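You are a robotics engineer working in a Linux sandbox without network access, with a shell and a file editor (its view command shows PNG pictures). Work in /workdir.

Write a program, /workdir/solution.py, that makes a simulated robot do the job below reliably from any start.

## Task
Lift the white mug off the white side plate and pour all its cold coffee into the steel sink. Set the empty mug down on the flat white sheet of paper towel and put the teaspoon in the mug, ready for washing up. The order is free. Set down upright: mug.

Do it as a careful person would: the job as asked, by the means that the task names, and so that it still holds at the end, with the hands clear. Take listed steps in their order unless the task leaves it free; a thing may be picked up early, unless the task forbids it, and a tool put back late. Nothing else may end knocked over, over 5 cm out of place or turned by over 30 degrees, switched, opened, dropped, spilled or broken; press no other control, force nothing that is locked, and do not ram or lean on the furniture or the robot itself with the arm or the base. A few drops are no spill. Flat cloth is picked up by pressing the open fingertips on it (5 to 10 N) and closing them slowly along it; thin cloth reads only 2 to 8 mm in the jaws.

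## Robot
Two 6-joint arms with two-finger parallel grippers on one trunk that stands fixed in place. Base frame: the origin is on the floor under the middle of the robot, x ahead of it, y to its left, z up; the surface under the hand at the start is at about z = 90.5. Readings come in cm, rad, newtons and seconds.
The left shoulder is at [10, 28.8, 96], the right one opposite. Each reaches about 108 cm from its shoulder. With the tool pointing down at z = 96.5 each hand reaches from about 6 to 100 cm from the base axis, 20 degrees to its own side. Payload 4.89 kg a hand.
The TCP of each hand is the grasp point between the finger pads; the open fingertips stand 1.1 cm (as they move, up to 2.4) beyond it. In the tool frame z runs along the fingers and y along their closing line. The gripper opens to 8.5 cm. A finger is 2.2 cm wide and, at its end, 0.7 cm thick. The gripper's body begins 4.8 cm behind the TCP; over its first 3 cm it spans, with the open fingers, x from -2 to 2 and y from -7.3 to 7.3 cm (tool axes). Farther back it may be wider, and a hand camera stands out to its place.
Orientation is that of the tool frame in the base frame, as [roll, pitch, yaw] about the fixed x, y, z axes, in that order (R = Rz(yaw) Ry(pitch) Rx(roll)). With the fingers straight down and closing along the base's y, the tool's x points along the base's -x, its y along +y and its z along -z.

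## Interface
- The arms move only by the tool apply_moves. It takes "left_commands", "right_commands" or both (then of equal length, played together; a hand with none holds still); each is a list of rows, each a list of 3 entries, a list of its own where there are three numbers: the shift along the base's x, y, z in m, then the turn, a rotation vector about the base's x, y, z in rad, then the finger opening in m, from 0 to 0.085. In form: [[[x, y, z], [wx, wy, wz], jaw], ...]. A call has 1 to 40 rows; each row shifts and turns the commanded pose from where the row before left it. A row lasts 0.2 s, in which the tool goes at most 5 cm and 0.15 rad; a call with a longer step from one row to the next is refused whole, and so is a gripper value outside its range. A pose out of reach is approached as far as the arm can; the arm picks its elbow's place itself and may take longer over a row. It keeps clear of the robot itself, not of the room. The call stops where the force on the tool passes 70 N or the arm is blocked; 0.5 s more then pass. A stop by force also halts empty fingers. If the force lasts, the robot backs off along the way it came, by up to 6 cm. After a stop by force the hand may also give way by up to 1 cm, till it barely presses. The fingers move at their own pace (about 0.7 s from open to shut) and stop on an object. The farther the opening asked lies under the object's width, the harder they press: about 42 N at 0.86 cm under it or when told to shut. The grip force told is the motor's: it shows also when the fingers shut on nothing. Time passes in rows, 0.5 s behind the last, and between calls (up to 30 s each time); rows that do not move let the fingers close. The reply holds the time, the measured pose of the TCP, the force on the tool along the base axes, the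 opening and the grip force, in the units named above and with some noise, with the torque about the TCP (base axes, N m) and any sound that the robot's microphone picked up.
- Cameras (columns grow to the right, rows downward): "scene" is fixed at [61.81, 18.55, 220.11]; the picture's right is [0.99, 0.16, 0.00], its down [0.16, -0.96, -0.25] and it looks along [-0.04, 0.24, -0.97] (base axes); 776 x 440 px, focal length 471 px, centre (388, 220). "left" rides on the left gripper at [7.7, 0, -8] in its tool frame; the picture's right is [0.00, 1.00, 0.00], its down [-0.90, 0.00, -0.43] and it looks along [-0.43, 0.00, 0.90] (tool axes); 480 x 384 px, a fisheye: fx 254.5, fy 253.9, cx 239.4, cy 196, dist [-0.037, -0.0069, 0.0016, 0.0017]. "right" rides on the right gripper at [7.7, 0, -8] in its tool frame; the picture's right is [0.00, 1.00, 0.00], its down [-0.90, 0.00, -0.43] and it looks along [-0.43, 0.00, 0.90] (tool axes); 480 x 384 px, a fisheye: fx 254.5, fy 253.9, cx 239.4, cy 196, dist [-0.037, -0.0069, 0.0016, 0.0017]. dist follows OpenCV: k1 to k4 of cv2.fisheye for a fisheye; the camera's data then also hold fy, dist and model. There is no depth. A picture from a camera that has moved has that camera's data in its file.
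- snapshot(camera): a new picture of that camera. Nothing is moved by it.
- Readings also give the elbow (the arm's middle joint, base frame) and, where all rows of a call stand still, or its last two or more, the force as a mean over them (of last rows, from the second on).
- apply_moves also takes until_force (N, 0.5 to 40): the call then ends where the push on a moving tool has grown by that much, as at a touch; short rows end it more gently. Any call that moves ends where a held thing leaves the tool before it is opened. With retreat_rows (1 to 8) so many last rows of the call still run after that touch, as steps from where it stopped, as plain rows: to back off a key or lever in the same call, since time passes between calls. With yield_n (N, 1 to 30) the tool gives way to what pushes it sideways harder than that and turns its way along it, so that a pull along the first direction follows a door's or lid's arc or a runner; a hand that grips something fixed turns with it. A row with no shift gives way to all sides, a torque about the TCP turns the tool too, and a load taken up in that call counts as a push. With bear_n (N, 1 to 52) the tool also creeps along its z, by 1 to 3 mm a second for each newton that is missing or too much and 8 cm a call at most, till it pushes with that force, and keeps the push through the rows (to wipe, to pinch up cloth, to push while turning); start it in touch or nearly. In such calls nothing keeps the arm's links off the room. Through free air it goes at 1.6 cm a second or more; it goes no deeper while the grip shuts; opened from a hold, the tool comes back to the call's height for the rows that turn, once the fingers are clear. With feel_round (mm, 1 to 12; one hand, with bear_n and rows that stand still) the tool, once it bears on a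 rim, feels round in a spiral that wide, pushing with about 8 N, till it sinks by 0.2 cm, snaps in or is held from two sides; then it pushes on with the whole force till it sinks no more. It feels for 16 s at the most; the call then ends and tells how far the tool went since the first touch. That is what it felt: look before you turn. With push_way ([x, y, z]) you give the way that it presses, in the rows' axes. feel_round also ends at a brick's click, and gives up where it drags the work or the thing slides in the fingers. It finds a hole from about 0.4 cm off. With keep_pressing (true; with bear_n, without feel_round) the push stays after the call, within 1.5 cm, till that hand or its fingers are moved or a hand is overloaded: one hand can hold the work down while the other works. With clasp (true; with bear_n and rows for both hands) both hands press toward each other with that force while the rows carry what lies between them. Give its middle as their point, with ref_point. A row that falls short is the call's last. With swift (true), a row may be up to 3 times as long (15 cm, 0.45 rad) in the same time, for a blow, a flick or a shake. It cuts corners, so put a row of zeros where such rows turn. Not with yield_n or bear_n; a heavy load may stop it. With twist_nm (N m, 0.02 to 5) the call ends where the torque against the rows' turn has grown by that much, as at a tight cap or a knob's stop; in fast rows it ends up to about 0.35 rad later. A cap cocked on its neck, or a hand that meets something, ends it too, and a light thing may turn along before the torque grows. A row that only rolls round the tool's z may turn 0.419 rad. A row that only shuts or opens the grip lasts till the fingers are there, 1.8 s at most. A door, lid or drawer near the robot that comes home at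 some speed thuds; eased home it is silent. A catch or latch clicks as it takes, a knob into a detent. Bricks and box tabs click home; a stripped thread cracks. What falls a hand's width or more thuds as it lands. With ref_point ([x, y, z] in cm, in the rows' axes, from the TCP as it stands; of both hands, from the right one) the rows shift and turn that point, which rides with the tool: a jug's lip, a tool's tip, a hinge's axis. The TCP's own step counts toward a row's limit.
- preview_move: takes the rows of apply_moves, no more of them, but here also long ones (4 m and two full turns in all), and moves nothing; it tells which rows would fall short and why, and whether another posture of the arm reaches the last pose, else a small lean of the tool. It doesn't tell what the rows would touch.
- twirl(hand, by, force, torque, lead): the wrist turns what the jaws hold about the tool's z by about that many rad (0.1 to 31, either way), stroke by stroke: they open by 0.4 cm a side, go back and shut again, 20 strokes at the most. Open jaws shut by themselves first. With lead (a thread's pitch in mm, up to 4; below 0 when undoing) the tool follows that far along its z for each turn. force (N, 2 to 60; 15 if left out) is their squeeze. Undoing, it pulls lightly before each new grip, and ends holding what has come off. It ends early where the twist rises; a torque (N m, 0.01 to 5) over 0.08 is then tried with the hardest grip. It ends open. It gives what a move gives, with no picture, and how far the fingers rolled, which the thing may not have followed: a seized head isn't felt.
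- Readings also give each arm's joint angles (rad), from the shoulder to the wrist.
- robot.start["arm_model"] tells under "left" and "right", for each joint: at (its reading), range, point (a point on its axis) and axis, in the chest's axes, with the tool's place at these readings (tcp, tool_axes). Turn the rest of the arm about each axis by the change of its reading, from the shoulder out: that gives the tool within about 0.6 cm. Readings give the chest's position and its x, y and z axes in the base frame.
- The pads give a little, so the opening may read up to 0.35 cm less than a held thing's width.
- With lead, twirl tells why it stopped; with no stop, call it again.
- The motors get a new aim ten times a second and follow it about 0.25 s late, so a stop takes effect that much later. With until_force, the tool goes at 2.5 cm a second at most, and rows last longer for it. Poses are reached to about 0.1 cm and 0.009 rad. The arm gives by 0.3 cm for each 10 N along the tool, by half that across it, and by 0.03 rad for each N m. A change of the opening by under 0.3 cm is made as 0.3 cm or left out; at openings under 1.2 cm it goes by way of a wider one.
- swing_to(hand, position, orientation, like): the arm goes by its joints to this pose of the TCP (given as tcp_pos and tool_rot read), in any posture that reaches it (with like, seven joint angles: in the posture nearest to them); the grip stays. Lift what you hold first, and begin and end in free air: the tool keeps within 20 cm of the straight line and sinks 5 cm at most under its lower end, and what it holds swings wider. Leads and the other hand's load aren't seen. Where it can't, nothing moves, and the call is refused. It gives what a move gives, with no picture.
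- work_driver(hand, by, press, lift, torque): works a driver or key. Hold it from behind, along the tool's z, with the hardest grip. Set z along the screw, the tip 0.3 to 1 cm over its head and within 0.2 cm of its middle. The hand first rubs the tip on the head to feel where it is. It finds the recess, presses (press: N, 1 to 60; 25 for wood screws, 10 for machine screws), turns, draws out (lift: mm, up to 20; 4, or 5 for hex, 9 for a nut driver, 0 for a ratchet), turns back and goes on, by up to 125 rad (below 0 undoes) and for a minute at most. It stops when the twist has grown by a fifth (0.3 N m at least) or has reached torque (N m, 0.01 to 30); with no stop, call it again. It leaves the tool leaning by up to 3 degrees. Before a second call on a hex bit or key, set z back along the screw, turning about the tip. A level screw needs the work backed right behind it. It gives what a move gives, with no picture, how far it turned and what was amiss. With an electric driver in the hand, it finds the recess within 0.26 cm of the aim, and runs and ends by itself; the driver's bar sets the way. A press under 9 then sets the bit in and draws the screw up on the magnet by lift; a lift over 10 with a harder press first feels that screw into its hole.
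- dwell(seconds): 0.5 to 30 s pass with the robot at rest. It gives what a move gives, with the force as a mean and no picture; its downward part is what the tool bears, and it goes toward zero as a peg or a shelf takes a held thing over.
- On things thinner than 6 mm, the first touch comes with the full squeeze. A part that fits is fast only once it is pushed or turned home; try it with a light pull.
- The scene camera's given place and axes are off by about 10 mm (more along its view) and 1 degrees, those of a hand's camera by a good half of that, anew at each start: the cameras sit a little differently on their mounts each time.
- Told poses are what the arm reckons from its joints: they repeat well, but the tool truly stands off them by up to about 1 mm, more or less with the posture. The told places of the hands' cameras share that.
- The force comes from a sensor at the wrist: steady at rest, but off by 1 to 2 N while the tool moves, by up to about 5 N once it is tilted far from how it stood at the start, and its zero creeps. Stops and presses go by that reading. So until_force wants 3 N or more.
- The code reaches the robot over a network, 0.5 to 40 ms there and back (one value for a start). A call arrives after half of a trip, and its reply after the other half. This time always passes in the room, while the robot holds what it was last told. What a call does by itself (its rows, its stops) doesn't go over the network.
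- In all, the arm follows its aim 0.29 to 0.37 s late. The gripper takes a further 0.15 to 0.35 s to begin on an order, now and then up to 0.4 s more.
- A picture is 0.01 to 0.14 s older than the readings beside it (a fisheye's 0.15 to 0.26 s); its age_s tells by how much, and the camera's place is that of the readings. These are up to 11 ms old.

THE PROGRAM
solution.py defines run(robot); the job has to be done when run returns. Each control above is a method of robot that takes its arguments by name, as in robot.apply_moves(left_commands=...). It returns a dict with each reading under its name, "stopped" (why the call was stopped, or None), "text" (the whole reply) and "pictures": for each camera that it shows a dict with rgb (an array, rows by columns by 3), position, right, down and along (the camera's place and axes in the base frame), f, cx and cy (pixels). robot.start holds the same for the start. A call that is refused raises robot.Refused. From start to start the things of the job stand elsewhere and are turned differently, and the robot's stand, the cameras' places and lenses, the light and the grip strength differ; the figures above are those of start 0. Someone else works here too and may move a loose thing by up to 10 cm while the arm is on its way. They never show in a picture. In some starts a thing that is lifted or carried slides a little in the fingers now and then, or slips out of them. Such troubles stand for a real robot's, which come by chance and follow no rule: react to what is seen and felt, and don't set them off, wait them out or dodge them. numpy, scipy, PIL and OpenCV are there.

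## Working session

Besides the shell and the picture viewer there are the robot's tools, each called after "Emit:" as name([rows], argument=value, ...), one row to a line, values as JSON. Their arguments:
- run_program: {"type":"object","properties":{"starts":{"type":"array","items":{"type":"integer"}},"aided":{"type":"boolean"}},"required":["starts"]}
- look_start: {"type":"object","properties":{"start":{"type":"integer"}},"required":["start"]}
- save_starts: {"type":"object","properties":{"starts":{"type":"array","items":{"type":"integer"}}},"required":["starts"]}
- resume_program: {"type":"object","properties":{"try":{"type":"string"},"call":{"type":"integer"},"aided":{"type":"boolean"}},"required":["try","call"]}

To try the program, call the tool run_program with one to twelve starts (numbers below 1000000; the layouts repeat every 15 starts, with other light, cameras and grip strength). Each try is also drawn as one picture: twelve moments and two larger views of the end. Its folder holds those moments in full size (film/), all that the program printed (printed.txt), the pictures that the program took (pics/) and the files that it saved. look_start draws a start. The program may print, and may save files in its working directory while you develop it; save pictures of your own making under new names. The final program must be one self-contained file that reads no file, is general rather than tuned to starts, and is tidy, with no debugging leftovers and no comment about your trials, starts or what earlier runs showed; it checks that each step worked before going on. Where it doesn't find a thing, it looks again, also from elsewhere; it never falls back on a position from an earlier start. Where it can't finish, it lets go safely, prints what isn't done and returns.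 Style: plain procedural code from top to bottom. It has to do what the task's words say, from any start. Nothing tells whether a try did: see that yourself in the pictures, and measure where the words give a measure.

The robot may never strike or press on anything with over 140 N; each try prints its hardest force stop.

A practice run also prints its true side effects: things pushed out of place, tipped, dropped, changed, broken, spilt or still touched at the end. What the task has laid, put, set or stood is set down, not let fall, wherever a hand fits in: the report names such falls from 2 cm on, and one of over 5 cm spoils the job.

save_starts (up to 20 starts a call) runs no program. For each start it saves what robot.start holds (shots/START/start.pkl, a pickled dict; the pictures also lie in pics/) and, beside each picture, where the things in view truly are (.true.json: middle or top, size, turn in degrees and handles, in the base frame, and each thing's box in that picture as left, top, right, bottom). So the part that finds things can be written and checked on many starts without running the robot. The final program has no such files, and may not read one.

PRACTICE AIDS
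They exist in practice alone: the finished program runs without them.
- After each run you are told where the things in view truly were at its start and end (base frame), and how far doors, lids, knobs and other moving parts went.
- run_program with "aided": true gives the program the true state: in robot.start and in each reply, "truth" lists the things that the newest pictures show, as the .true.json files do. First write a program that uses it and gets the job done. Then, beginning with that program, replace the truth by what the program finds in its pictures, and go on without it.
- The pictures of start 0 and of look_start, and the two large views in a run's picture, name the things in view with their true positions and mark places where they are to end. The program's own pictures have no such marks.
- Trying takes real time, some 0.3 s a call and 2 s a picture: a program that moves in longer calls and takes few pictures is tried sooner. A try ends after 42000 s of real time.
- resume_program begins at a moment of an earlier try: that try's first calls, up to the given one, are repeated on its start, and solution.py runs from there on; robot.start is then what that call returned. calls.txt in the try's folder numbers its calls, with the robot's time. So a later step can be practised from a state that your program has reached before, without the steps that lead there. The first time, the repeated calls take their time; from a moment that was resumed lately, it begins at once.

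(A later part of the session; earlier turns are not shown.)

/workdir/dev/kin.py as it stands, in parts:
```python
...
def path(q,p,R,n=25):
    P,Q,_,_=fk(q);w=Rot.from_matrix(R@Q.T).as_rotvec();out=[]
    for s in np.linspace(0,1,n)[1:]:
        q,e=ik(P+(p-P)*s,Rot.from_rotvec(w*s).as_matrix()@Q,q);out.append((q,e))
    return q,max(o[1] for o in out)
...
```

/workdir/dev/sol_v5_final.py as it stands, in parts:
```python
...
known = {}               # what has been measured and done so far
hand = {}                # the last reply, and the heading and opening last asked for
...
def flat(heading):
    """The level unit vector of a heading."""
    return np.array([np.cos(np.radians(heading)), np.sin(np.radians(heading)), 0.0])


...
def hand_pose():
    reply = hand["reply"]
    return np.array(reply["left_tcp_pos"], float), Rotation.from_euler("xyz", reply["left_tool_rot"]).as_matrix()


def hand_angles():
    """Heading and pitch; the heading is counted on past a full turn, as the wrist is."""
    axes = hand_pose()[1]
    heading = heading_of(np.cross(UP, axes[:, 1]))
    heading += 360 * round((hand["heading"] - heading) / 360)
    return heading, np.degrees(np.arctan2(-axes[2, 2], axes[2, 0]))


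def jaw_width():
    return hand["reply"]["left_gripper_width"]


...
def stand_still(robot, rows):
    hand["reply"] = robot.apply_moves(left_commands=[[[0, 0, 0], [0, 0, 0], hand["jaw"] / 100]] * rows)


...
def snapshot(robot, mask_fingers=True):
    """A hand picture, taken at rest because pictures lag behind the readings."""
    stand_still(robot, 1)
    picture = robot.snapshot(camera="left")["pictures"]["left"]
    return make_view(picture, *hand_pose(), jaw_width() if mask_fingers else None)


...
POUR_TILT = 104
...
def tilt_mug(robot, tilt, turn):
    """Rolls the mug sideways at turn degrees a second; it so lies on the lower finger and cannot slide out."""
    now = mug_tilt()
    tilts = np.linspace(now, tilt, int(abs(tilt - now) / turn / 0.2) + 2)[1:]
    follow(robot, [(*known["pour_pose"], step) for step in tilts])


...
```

View /workdir/dev/m0.png

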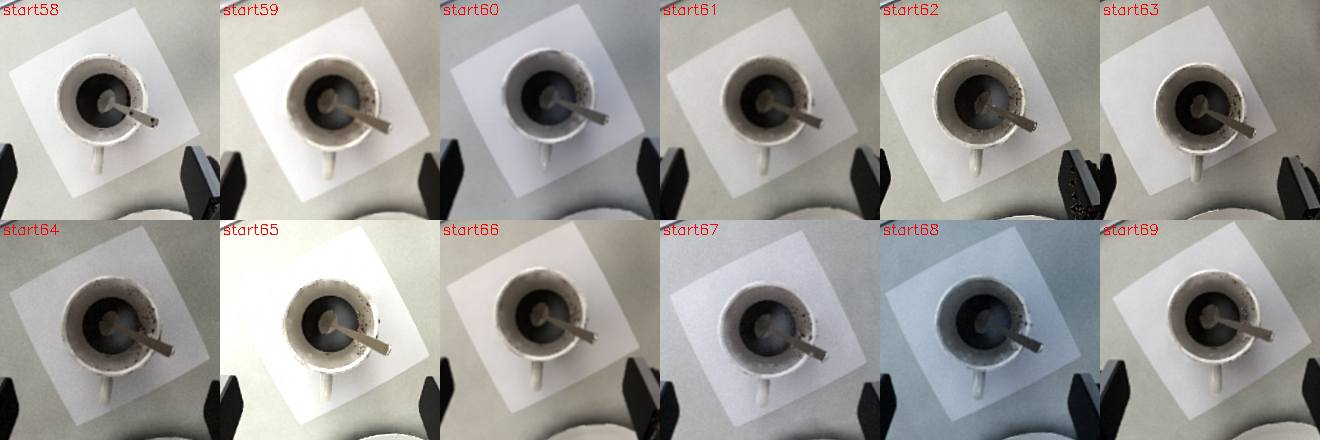

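View /workdir/runs/026_start59/film.png

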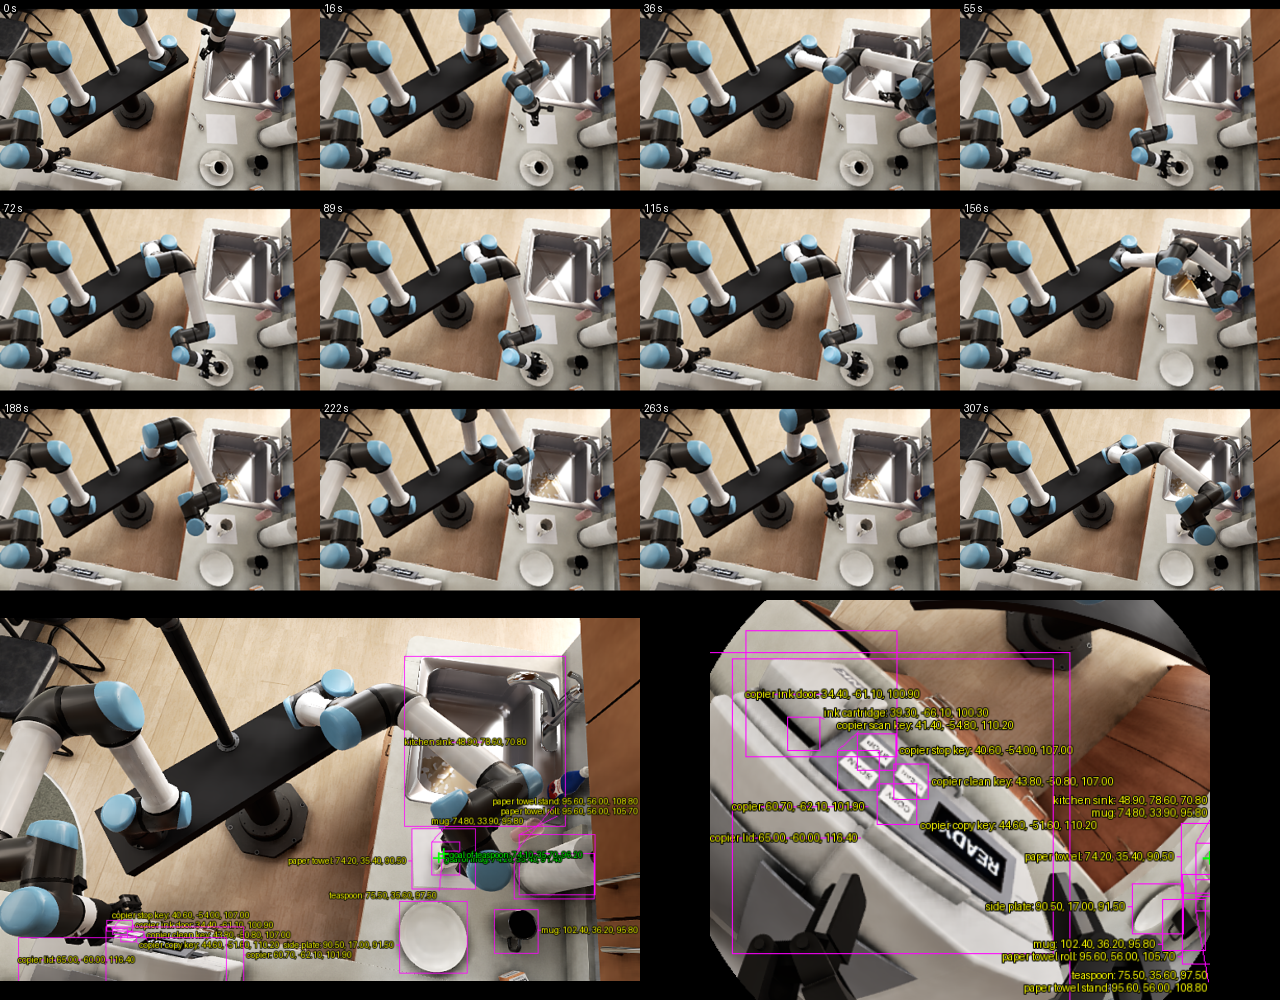

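```bash
cd /workdir && python - <<'E'
import glob,cv2,numpy as np,os
def mont(r,out,first,cols=8,s=0.42):
    t=[]
    for p in sorted(glob.glob(f'/workdir/runs/026_start{r}/pics/*_left.png'))[first:]:
        a=cv2.resize(cv2.imread(p),None,fx=s,fy=s,interpolation=cv2.INTER_AREA);cv2.putText(a,f'{r}:'+os.path.basename(p)[:3],(2,14),0,0.5,(0,0,255),1);t.append(a)
    while len(t)%cols: t.append(np.zeros_like(t[0]))
    cv2.imwrite(out,np.vstack([np.hstack(t[i:i+cols]) for i in range(0,len(t),cols)]))
mont(59,'/workdir/dev/m59.png',6);mont(58,'/workdir/dev/m58.png',6)
for r in (60,62): print(r,len(glob.glob(f'/workdir/runs/026_start{r}/pics/*_left.png')))
mont(60,'/workdir/dev/m60.png',4);mont(62,'/workdir/dev/m62.png',4)
a,b=cv2.imread('/workdir/dev/m60.png'),cv2.imread('/workdir/dev/m62.png');cv2.imwrite('/workdir/dev/m60.png',np.vstack([a,b]))
E
```

```text
60 21
62 22
```

View /workdir/dev/m59.png

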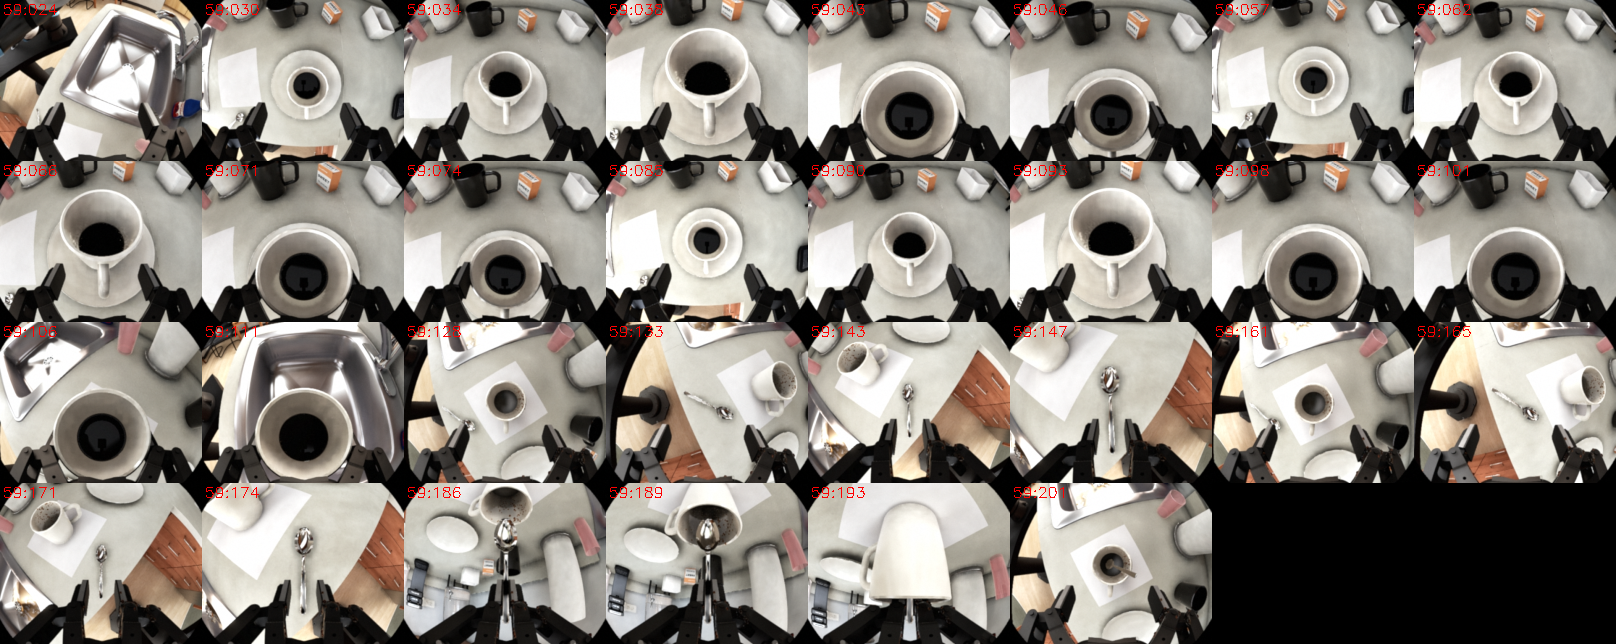

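View /workdir/dev/m58.png

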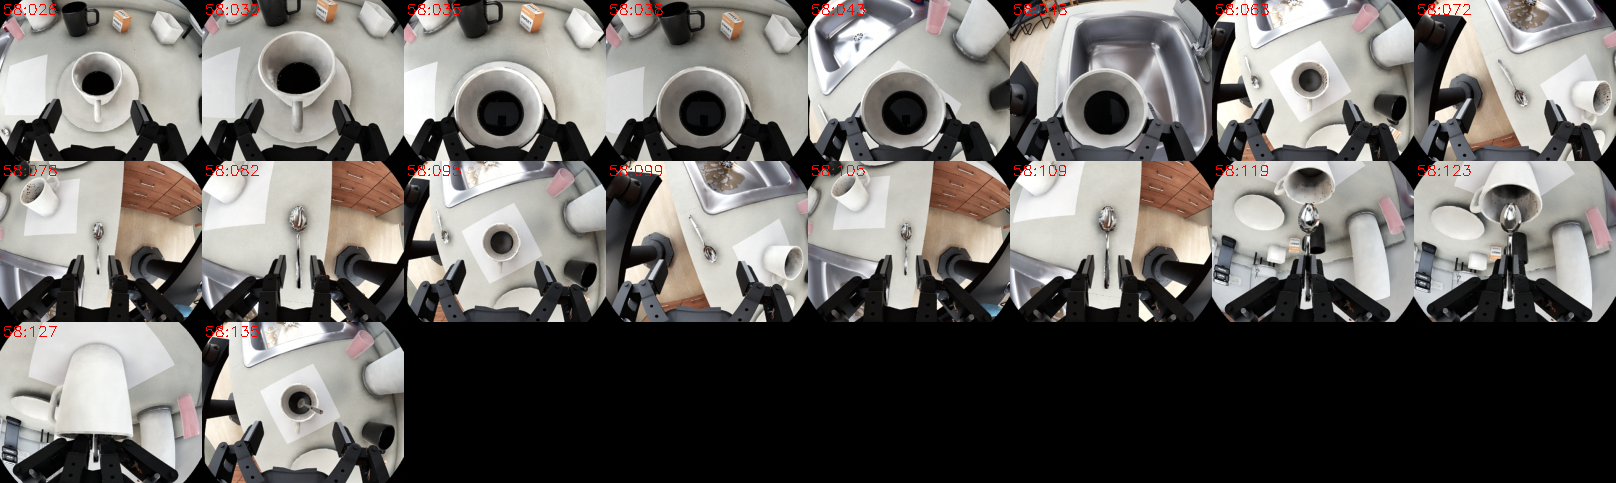

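View /workdir/dev/m60.png

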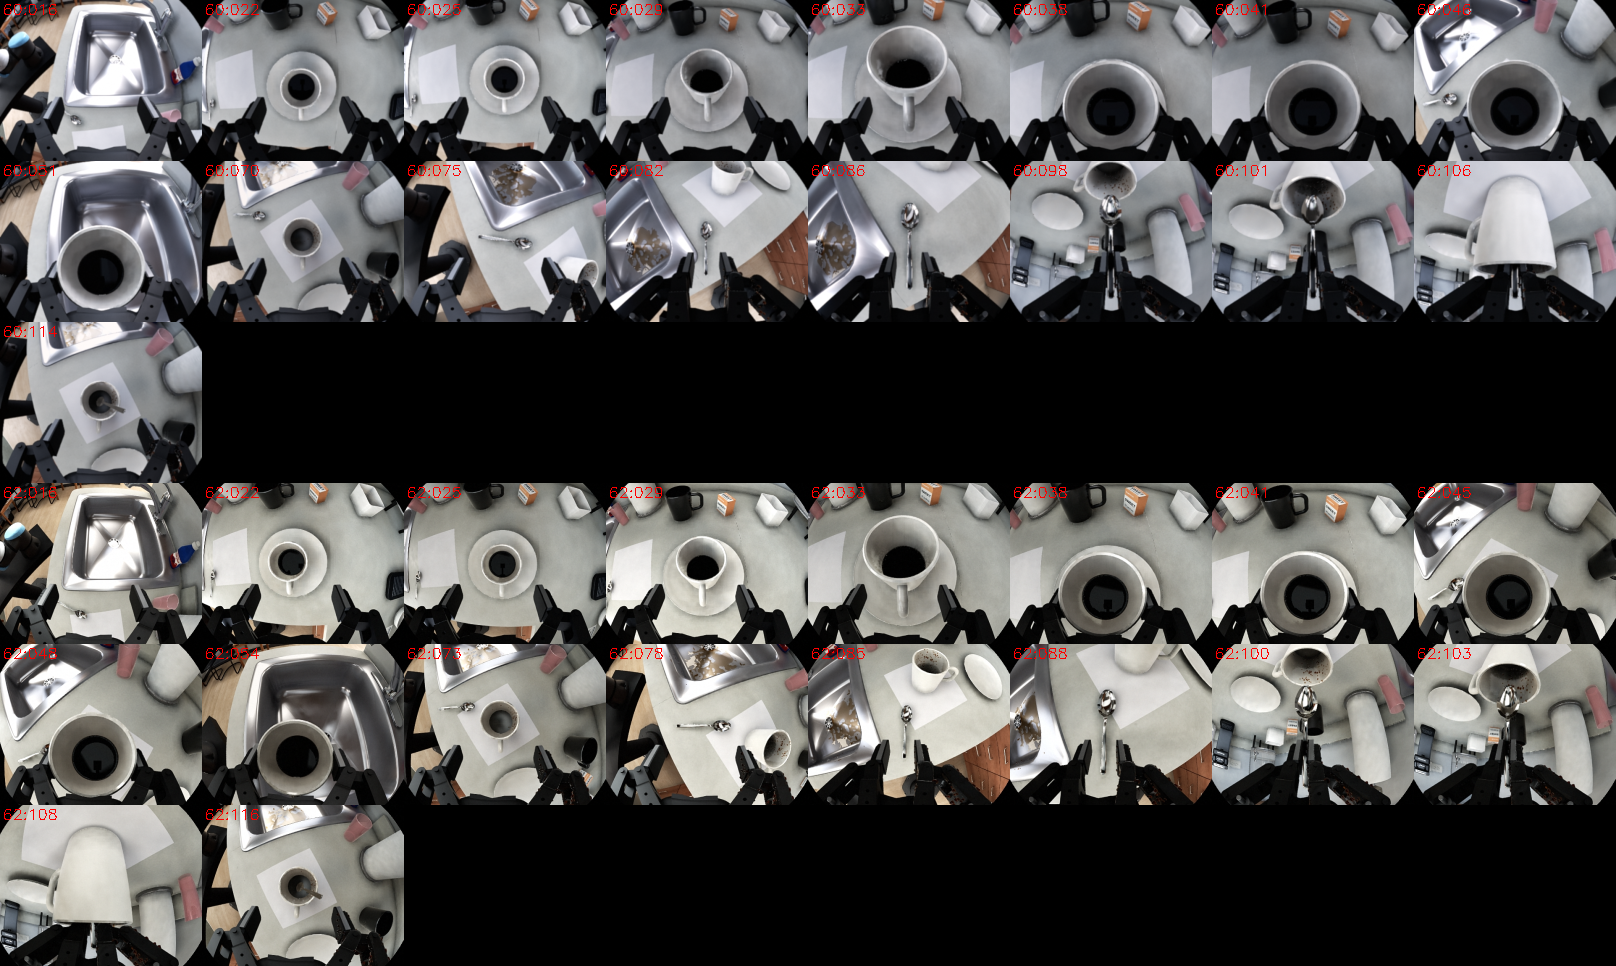

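```bash
cd /workdir && python - <<'E'
import glob,cv2,numpy as np
t=[]
for r in sorted(glob.glob('/workdir/runs/026_start*')):
    a=cv2.imread(sorted(glob.glob(r+'/pics/*_left.png'))[-1])[224:384,290:460]
    a=(255*(a/255.)**0.55).astype(np.uint8)
    a=cv2.resize(a,None,fx=2.2,fy=2.2,interpolation=cv2.INTER_CUBIC);cv2.putText(a,r[-7:],(2,18),0,0.7,(0,0,255),2);t.append(a)
cv2.imwrite('/workdir/dev/m0.png',np.vstack([np.hstack(t[i:i+4]) for i in (0,4,8)]))
E
```

```text
(no output)
```

View /workdir/dev/m0.png

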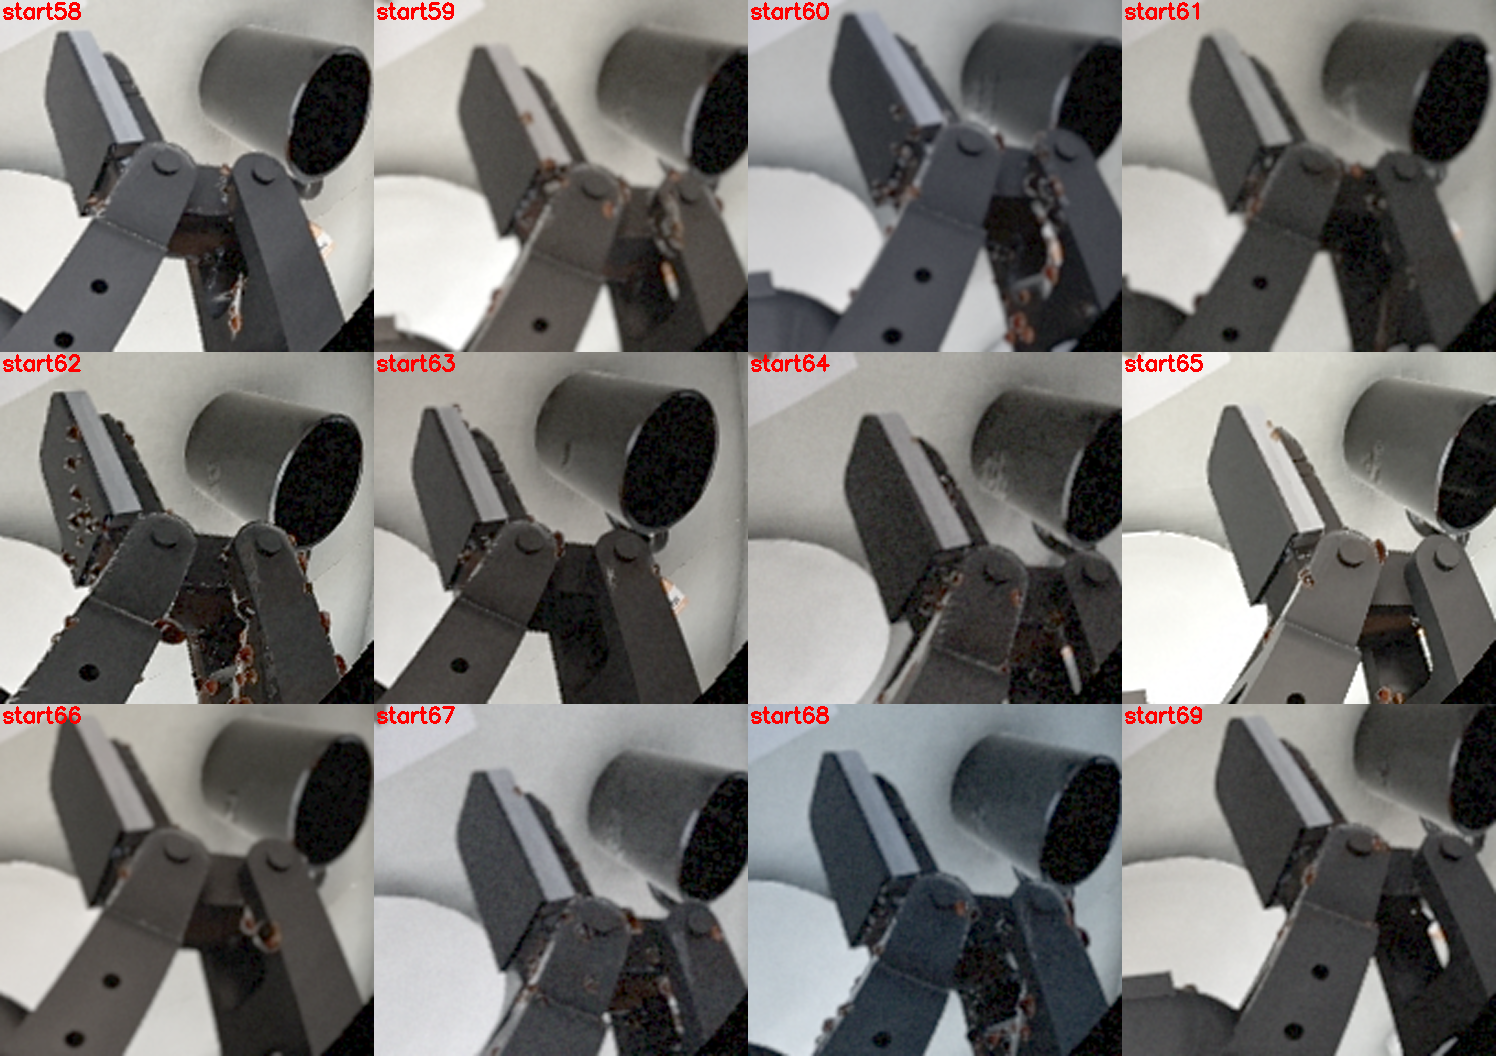

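```bash
cd /workdir
sed -n 36,52p runs/026_start66/calls.txt; echo; sed -n 40,54p runs/026_start62/calls.txt
cat > dev/tail_pour.py <<'E'


_ta=tool_axes
def tool_axes(heading,pitch,roll=0):
    return Rotation.from_rotvec(flat(heading+LEAN)*roll,degrees=True).as_matrix()@_ta(heading,pitch)
def _pic(robot,name):
    cv2.imwrite(name+'.png',np.array(robot.snapshot(camera='left')['pictures']['left']['rgb'])[...,::-1])
def run(robot):
    known.update(surface=90.5,camera_fix=np.zeros(6))
    hand.update(reply=robot.start,heading=128.,jaw=0)
    known['pour_pose']=(hand_pose()[0],hand_angles()[0],45)
    tilt_mug(robot,50,14)
    for t in STOPS:
        tilt_mug(robot,t,RATE);_pic(robot,'t%03d'%t)
    tilt_mug(robot,POUR_TILT,7)
    hand['reply']=robot.dwell(seconds=4);_pic(robot,'t999')
    tilt_mug(robot,0,20)
    stand_still(robot,1);_pic(robot,'u_back')
    print('w',jaw_width())
E
cat > dev/bp.sh <<'E'
cd /workdir; cat dev/sol_v5_final.py dev/tail_pour.py > solution.py; echo "LEAN,RATE,STOPS=$1,$2,$3" >> solution.py
E
bash dev/bp.sh 0 7 "(62,68,74,80,86,92)"
```

```text
36 65.7 s apply_moves
37 65.7 s snapshot
38 66.8 s apply_moves
39 73.6 s apply_moves
40 74.4 s apply_moves
41 74.4 s snapshot
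42 78.8 s apply_moves
43 87.2 s apply_moves
44 91.7 s dwell
45 97.7 s apply_moves
46 97.8 s preview_move
47 104.6 s apply_moves
48 109.1 s apply_moves
49 110.7 s apply_moves
50 113.1 s apply_moves
51 114.7 s apply_moves
52 114.7 s preview_move

40 69.6 s apply_moves
41 76.7 s apply_moves
42 77.5 s apply_moves
43 77.6 s snapshot
44 82.0 s apply_moves
45 90.5 s apply_moves
46 95.0 s dwell
47 101.1 s apply_moves
48 101.2 s preview_move
49 108.2 s apply_moves
50 111.3 s apply_moves
51 112.8 s apply_moves
52 115.3 s apply_moves
53 116.8 s apply_moves
54 116.8 s preview_move
```

Emit:
resume_program(try="026_start66", call=40)

```text
start 66: the program ran to its end; ended at 103 s after 19 calls; force stops 0; side effects: mug is still touched; picture: runs/027_start66/film.png
truly, at the start (base frame, cm): mug middle [85.7, 19.2, 96.4], turned -135.0 degrees; kitchen sink middle [45.3, 82.1, 70.8], turned -45.0 degrees; paper towel middle [70.7, 38.9, 90.5], its own corners [[68.8, 52.2, 90.5], [57.4, 37.0, 90.5], [72.6, 25.6, 90.5], [84.0, 40.8, 90.5]], 100% lying open; teaspoon middle [49.9, 40.9, 91.2], turned 136.0 degrees; copier copy key middle [41.0, -48.1, 110.2], slid to -0.0 (shut 0.0, open 0.2); copier scan key middle [37.8, -51.3, 110.2], slid to -0.0 (shut 0.0, open 0.2); copier clean key middle [40.2, -47.3, 107.0], slid to -0.0 (shut 0.0, open 0.2); copier stop key middle [37.0, -50.5, 107.0], slid to -0.0 (shut 0.0, open 0.2); copier lid middle [61.5, -56.5, 116.4], turned to -0.0 degrees (shut 0.0, open 43.0); copier ink door middle [30.9, -57.6, 100.9], turned to 0.0 degrees (shut 0.0, open 105.0); copier middle [57.2, -58.6, 101.9], turned -135.0 degrees; ink cartridge middle [35.7, -62.6, 100.3], turned -135.0 degrees; copier paper drawer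 middle [53.5, -54.9, 93.3], slid to 0.0 (shut 0.0, open 28.0); paper stack middle [56.6, -58.0, 92.9], turned -135.0 degrees
truly, at the end (base frame, cm): mug middle [42.3, 65.5, 100.6], turned -52.0 degrees; kitchen sink middle [45.3, 82.1, 70.8], turned -45.0 degrees; paper towel middle [70.7, 38.9, 90.5], its own corners [[68.8, 52.2, 90.5], [57.4, 37.0, 90.5], [72.6, 25.6, 90.5], [84.0, 40.8, 90.5]], 100% lying open; teaspoon middle [49.9, 40.9, 91.2], turned 136.0 degrees; copier copy key middle [41.0, -48.1, 110.2], slid to -0.0 (shut 0.0, open 0.2); copier scan key middle [37.8, -51.3, 110.2], slid to -0.0 (shut 0.0, open 0.2); copier clean key middle [40.2, -47.3, 107.0], slid to -0.0 (shut 0.0, open 0.2); copier stop key middle [37.0, -50.5, 107.0], slid to -0.0 (shut 0.0, open 0.2); copier lid middle [61.5, -56.5, 116.4], turned to -0.0 degrees (shut 0.0, open 43.0); copier ink door middle [30.9, -57.6, 100.9], turned to 0.0 degrees (shut 0.0, open 105.0); copier middle [57.2, -58.6, 101.9], turned -135.0 degrees; ink cartridge middle [35.7, -62.6, 100.3], turned -135.0 degrees; copier paper drawer middle [53.5, -54.9, 93.3], slid to 0.0 (shut 0.0, open 28.0); dish soap middle [75.2, 84.4, 100.5], turned -45.0 degrees; kitchen sink faucet lever middle [53.8, 102.6, 110.3], turned to -0.0 degrees (shut 0.0, open 28.0); tumbler middle [79.2, 63.6, 96.3], turned -135.0 degrees
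truly, parts that move: copier copy key slides from 0 (shut) to 2 (open) mm: -0 at the start, -0 to -0 on the way, -0 at the end; copier scan key slides from 0 (shut) to 2 (open) mm: -0 at the start, -0 to -0 on the way, -0 at the end; copier clean key slides from 0 (shut) to 2 (open) mm: -0 at the start, -0 to -0 on the way, -0 at the end; copier stop key slides from 0 (shut) to 2 (open) mm: -0 at the start, -0 to -0 on the way, -0 at the end; copier lid turns from 0 (shut) to 43 (open) degrees: -0 at the start, -0 to -0 on the way, -0 at the end; copier ink door turns from 0 (shut) to 105 (open) degrees: 0 at the start, 0 to 0 on the way, 0 at the end; copier paper drawer slides from 0 (shut) to 280 (open) mm: 0 at the start, 0 to 0 on the way, 0 at the end; kitchen sink faucet lever turns from 0 (shut) to 28 (open) degrees: -0 at the start, -0 to -0 on the way, -0 at the end
w 7.76
```

```bash
cd /workdir && cat > dev/mp.py <<'E'
import sys,glob,cv2,numpy as np,os
t=[]
for r in sys.argv[2:]:
    for p in sorted(glob.glob(f'/workdir/runs/{r}_start*/{sys.argv[1]}.png')):
        a=cv2.imread(p)[150:384,200:480];a=(255*(a/255.)**0.6).astype(np.uint8)
        a=cv2.resize(a,None,fx=1.4,fy=1.4,interpolation=cv2.INTER_CUBIC);cv2.putText(a,r+os.path.basename(p)[:-4],(2,18),0,0.6,(0,0,255),2);t.append(a)
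c=min(4,len(t))
while len(t)%c: t.append(np.zeros_like(t[0]))
cv2.imwrite('/workdir/dev/m0.png',np.vstack([np.hstack(t[i:i+c]) for i in range(0,len(t),c)]))
E
python dev/mp.py '[tu]*' 027
```

```text
(no output)
```

View /workdir/dev/m0.png

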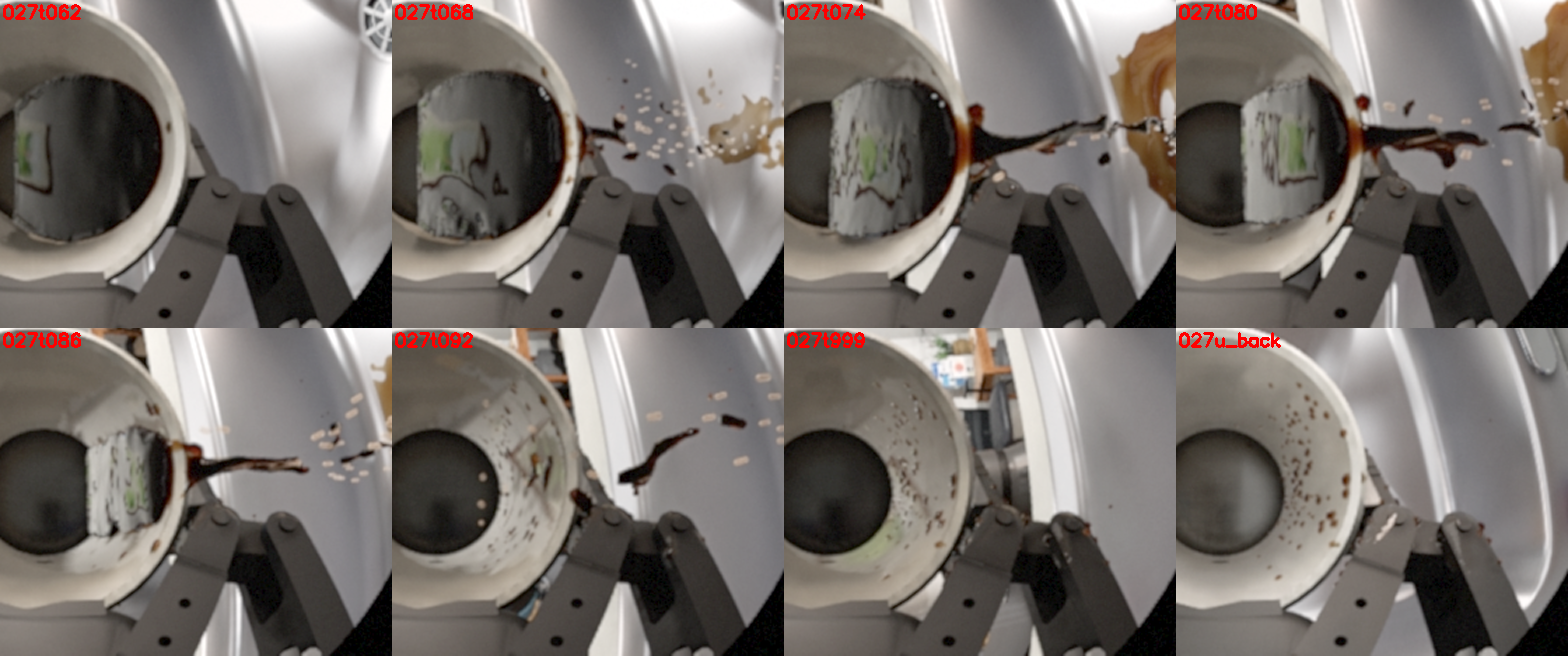

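```bash
cd /workdir && bash dev/bp.sh 0 3 "(96,)"
```

```text
(no output)
```

Emit:
resume_program(try="026_start62", call=42)

```text
start 62: the program ran to its end; ended at 112 s after 10 calls; force stops 0; side effects: mug is still touched; mug doesn't lie flat; picture: runs/028_start62/film.png
truly, at the start (base frame, cm): mug middle [82.1, 22.7, 96.4], turned -135.0 degrees; kitchen sink middle [41.8, 85.6, 70.8], turned -45.0 degrees; paper towel middle [67.2, 42.4, 90.5], its own corners [[65.3, 55.7, 90.5], [53.9, 40.6, 90.5], [69.0, 29.1, 90.5], [80.5, 44.3, 90.5]], 100% lying open; teaspoon middle [52.3, 42.6, 91.2], turned 21.0 degrees; copier copy key middle [37.5, -44.6, 110.2], slid to -0.0 (shut 0.0, open 0.2); copier scan key middle [34.3, -47.7, 110.2], slid to -0.0 (shut 0.0, open 0.2); copier clean key middle [36.7, -43.7, 107.0], slid to -0.0 (shut 0.0, open 0.2); copier stop key middle [33.5, -46.9, 107.0], slid to -0.0 (shut 0.0, open 0.2); copier ink door middle [27.3, -54.1, 100.9], turned to 0.0 degrees (shut 0.0, open 105.0); ink cartridge middle [32.2, -59.0, 100.3], turned -135.0 degrees; copier lid middle [58.0, -52.9, 116.4], turned to -0.0 degrees (shut 0.0, open 43.0); copier middle [53.6, -55.0, 101.9], turned -135.0 degrees; copier paper drawer middle [50.0, -51.4, 93.3], slid to 0.0 (shut 0.0, open 28.0); paper stack middle [53.0, -54.4, 92.9], turned -135.0 degrees
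truly, at the end (base frame, cm): mug middle [38.0, 70.0, 98.2], turned -52.0 degrees; kitchen sink middle [41.8, 85.6, 70.8], turned -45.0 degrees; paper towel middle [67.2, 42.4, 90.5], its own corners [[65.3, 55.7, 90.5], [53.9, 40.6, 90.5], [69.0, 29.1, 90.5], [80.5, 44.3, 90.5]], 100% lying open; teaspoon middle [52.3, 42.6, 91.2], turned 21.0 degrees; copier copy key middle [37.5, -44.6, 110.2], slid to -0.0 (shut 0.0, open 0.2); copier scan key middle [34.3, -47.7, 110.2], slid to -0.0 (shut 0.0, open 0.2); copier clean key middle [36.7, -43.7, 107.0], slid to -0.0 (shut 0.0, open 0.2); copier stop key middle [33.5, -46.9, 107.0], slid to -0.0 (shut 0.0, open 0.2); copier ink door middle [27.3, -54.1, 100.9], turned to 0.0 degrees (shut 0.0, open 105.0); ink cartridge middle [32.2, -59.0, 100.3], turned -135.0 degrees; copier lid middle [58.0, -52.9, 116.4], turned to -0.0 degrees (shut 0.0, open 43.0); copier middle [53.6, -55.0, 101.9], turned -135.0 degrees; copier paper drawer middle [50.0, -51.4, 93.3], slid to 0.0 (shut 0.0, open 28.0); dish soap middle [71.6, 87.9, 100.5], turned -45.0 degrees; tumbler middle [75.6, 67.2, 96.3], turned -135.0 degrees
truly, parts that move: copier copy key slides from 0 (shut) to 2 (open) mm: -0 at the start, -0 to -0 on the way, -0 at the end; copier scan key slides from 0 (shut) to 2 (open) mm: -0 at the start, -0 to -0 on the way, -0 at the end; copier clean key slides from 0 (shut) to 2 (open) mm: -0 at the start, -0 to -0 on the way, -0 at the end; copier stop key slides from 0 (shut) to 2 (open) mm: -0 at the start, -0 to -0 on the way, -0 at the end; copier ink door turns from 0 (shut) to 105 (open) degrees: 0 at the start, 0 to 0 on the way, 0 at the end; copier lid turns from 0 (shut) to 43 (open) degrees: -0 at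 the start, -0 to -0 on the way, -0 at the end; copier paper drawer slides from 0 (shut) to 280 (open) mm: 0 at the start, 0 to 0 on the way, 0 at the end; kitchen sink faucet lever turns from 0 (shut) to 28 (open) degrees: -0 at the start, -0 to -0 on the way, -0 at the end
w 7.75
```

```bash
cd /workdir && bash dev/bp.sh 12 7 "(96,)"
```

```text
(no output)
```

Emit:
resume_program(try="026_start62", call=42)

```text
start 62: the program ran to its end; ended at 103 s after 9 calls; force stops 0; side effects: mug is still touched; picture: runs/029_start62/film.png
truly, at the start (base frame, cm): mug middle [82.1, 22.7, 96.4], turned -135.0 degrees; kitchen sink middle [41.8, 85.6, 70.8], turned -45.0 degrees; paper towel middle [67.2, 42.4, 90.5], its own corners [[65.3, 55.7, 90.5], [53.9, 40.6, 90.5], [69.0, 29.1, 90.5], [80.5, 44.3, 90.5]], 100% lying open; teaspoon middle [52.3, 42.6, 91.2], turned 21.0 degrees; copier copy key middle [37.5, -44.6, 110.2], slid to -0.0 (shut 0.0, open 0.2); copier scan key middle [34.3, -47.7, 110.2], slid to -0.0 (shut 0.0, open 0.2); copier clean key middle [36.7, -43.7, 107.0], slid to -0.0 (shut 0.0, open 0.2); copier stop key middle [33.5, -46.9, 107.0], slid to -0.0 (shut 0.0, open 0.2); copier ink door middle [27.3, -54.1, 100.9], turned to 0.0 degrees (shut 0.0, open 105.0); ink cartridge middle [32.2, -59.0, 100.3], turned -135.0 degrees; copier lid middle [58.0, -52.9, 116.4], turned to -0.0 degrees (shut 0.0, open 43.0); copier middle [53.6, -55.0, 101.9], turned -135.0 degrees; copier paper drawer middle [50.0, -51.4, 93.3], slid to 0.0 (shut 0.0, open 28.0); paper stack middle [53.0, -54.4, 92.9], turned -135.0 degrees
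truly, at the end (base frame, cm): mug middle [38.0, 70.0, 98.4], turned -52.0 degrees; kitchen sink middle [41.8, 85.6, 70.8], turned -45.0 degrees; paper towel middle [67.2, 42.4, 90.5], its own corners [[65.3, 55.7, 90.5], [53.9, 40.6, 90.5], [69.0, 29.1, 90.5], [80.5, 44.3, 90.5]], 100% lying open; teaspoon middle [52.3, 42.6, 91.2], turned 21.0 degrees; copier copy key middle [37.5, -44.6, 110.2], slid to -0.0 (shut 0.0, open 0.2); copier scan key middle [34.3, -47.7, 110.2], slid to -0.0 (shut 0.0, open 0.2); copier clean key middle [36.7, -43.7, 107.0], slid to -0.0 (shut 0.0, open 0.2); copier stop key middle [33.5, -46.9, 107.0], slid to -0.0 (shut 0.0, open 0.2); copier ink door middle [27.3, -54.1, 100.9], turned to 0.0 degrees (shut 0.0, open 105.0); ink cartridge middle [32.2, -59.0, 100.3], turned -135.0 degrees; copier lid middle [58.0, -52.9, 116.4], turned to -0.0 degrees (shut 0.0, open 43.0); copier middle [53.6, -55.0, 101.9], turned -135.0 degrees; copier paper drawer middle [50.0, -51.4, 93.3], slid to 0.0 (shut 0.0, open 28.0); dish soap middle [71.6, 87.9, 100.5], turned -45.0 degrees; tumbler middle [75.6, 67.2, 96.3], turned -135.0 degrees
truly, parts that move: copier copy key slides from 0 (shut) to 2 (open) mm: -0 at the start, -0 to -0 on the way, -0 at the end; copier scan key slides from 0 (shut) to 2 (open) mm: -0 at the start, -0 to -0 on the way, -0 at the end; copier clean key slides from 0 (shut) to 2 (open) mm: -0 at the start, -0 to -0 on the way, -0 at the end; copier stop key slides from 0 (shut) to 2 (open) mm: -0 at the start, -0 to -0 on the way, -0 at the end; copier ink door turns from 0 (shut) to 105 (open) degrees: 0 at the start, 0 to 0 on the way, 0 at the end; copier lid turns from 0 (shut) to 43 (open) degrees: -0 at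 the start, -0 to -0 on the way, -0 at the end; copier paper drawer slides from 0 (shut) to 280 (open) mm: 0 at the start, 0 to 0 on the way, 0 at the end
w 7.75
```

```bash
cd /workdir && bash dev/bp.sh 0 7 "(96,)"
```

```text
(no output)
```

Emit:
resume_program(try="026_start62", call=42)

```text
start 62: the program ran to its end; ended at 103 s after 9 calls; force stops 0; side effects: mug is still touched; picture: runs/030_start62/film.png
truly, at the start (base frame, cm): mug middle [82.1, 22.7, 96.4], turned -135.0 degrees; kitchen sink middle [41.8, 85.6, 70.8], turned -45.0 degrees; paper towel middle [67.2, 42.4, 90.5], its own corners [[65.3, 55.7, 90.5], [53.9, 40.6, 90.5], [69.0, 29.1, 90.5], [80.5, 44.3, 90.5]], 100% lying open; teaspoon middle [52.3, 42.6, 91.2], turned 21.0 degrees; copier copy key middle [37.5, -44.6, 110.2], slid to -0.0 (shut 0.0, open 0.2); copier scan key middle [34.3, -47.7, 110.2], slid to -0.0 (shut 0.0, open 0.2); copier clean key middle [36.7, -43.7, 107.0], slid to -0.0 (shut 0.0, open 0.2); copier stop key middle [33.5, -46.9, 107.0], slid to -0.0 (shut 0.0, open 0.2); copier ink door middle [27.3, -54.1, 100.9], turned to 0.0 degrees (shut 0.0, open 105.0); ink cartridge middle [32.2, -59.0, 100.3], turned -135.0 degrees; copier lid middle [58.0, -52.9, 116.4], turned to -0.0 degrees (shut 0.0, open 43.0); copier middle [53.6, -55.0, 101.9], turned -135.0 degrees; copier paper drawer middle [50.0, -51.4, 93.3], slid to 0.0 (shut 0.0, open 28.0); paper stack middle [53.0, -54.4, 92.9], turned -135.0 degrees
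truly, at the end (base frame, cm): mug middle [38.0, 70.0, 98.4], turned -52.0 degrees; kitchen sink middle [41.8, 85.6, 70.8], turned -45.0 degrees; paper towel middle [67.2, 42.4, 90.5], its own corners [[65.3, 55.7, 90.5], [53.9, 40.6, 90.5], [69.0, 29.1, 90.5], [80.5, 44.3, 90.5]], 100% lying open; teaspoon middle [52.3, 42.6, 91.2], turned 21.0 degrees; copier copy key middle [37.5, -44.6, 110.2], slid to -0.0 (shut 0.0, open 0.2); copier scan key middle [34.3, -47.7, 110.2], slid to -0.0 (shut 0.0, open 0.2); copier clean key middle [36.7, -43.7, 107.0], slid to -0.0 (shut 0.0, open 0.2); copier stop key middle [33.5, -46.9, 107.0], slid to -0.0 (shut 0.0, open 0.2); copier ink door middle [27.3, -54.1, 100.9], turned to 0.0 degrees (shut 0.0, open 105.0); ink cartridge middle [32.2, -59.0, 100.3], turned -135.0 degrees; copier lid middle [58.0, -52.9, 116.4], turned to -0.0 degrees (shut 0.0, open 43.0); copier middle [53.6, -55.0, 101.9], turned -135.0 degrees; copier paper drawer middle [50.0, -51.4, 93.3], slid to 0.0 (shut 0.0, open 28.0); dish soap middle [71.6, 87.9, 100.5], turned -45.0 degrees; tumbler middle [75.6, 67.2, 96.3], turned -135.0 degrees
truly, parts that move: copier copy key slides from 0 (shut) to 2 (open) mm: -0 at the start, -0 to -0 on the way, -0 at the end; copier scan key slides from 0 (shut) to 2 (open) mm: -0 at the start, -0 to -0 on the way, -0 at the end; copier clean key slides from 0 (shut) to 2 (open) mm: -0 at the start, -0 to -0 on the way, -0 at the end; copier stop key slides from 0 (shut) to 2 (open) mm: -0 at the start, -0 to -0 on the way, -0 at the end; copier ink door turns from 0 (shut) to 105 (open) degrees: 0 at the start, 0 to 0 on the way, 0 at the end; copier lid turns from 0 (shut) to 43 (open) degrees: -0 at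 the start, -0 to -0 on the way, -0 at the end; copier paper drawer slides from 0 (shut) to 280 (open) mm: 0 at the start, 0 to 0 on the way, 0 at the end
w 7.75
```

```bash
cd /workdir && cp dev/sol_v5_final.py solution.py; for r in 028 029 030; do tail -1 runs/${r}_start*/solution.py; done; python dev/mp.py '[tu][9_]*' 028 029 030
```

```text
LEAN,RATE,STOPS=0,3,(96,)
LEAN,RATE,STOPS=12,7,(96,)
LEAN,RATE,STOPS=0,7,(96,)
```

View /workdir/dev/m0.png

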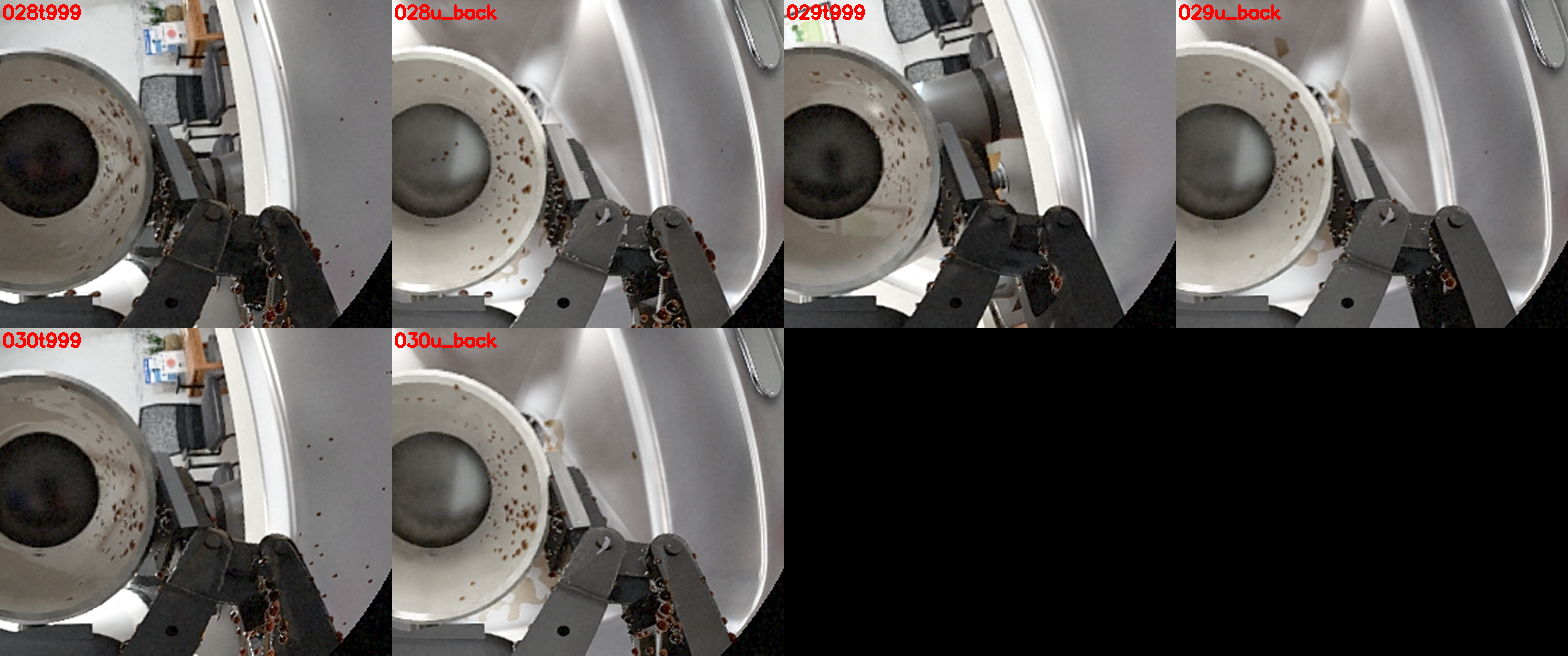

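```bash
cd /workdir && md5sum solution.py dev/sol_v5_final.py runs/026_start58/solution.py
```

```text
5d3b36761afc1291de2bc18fb3027e50  solution.py
5d3b36761afc1291de2bc18fb3027e50  dev/sol_v5_final.py
5d3b36761afc1291de2bc18fb3027e50  runs/026_start58/solution.py
```

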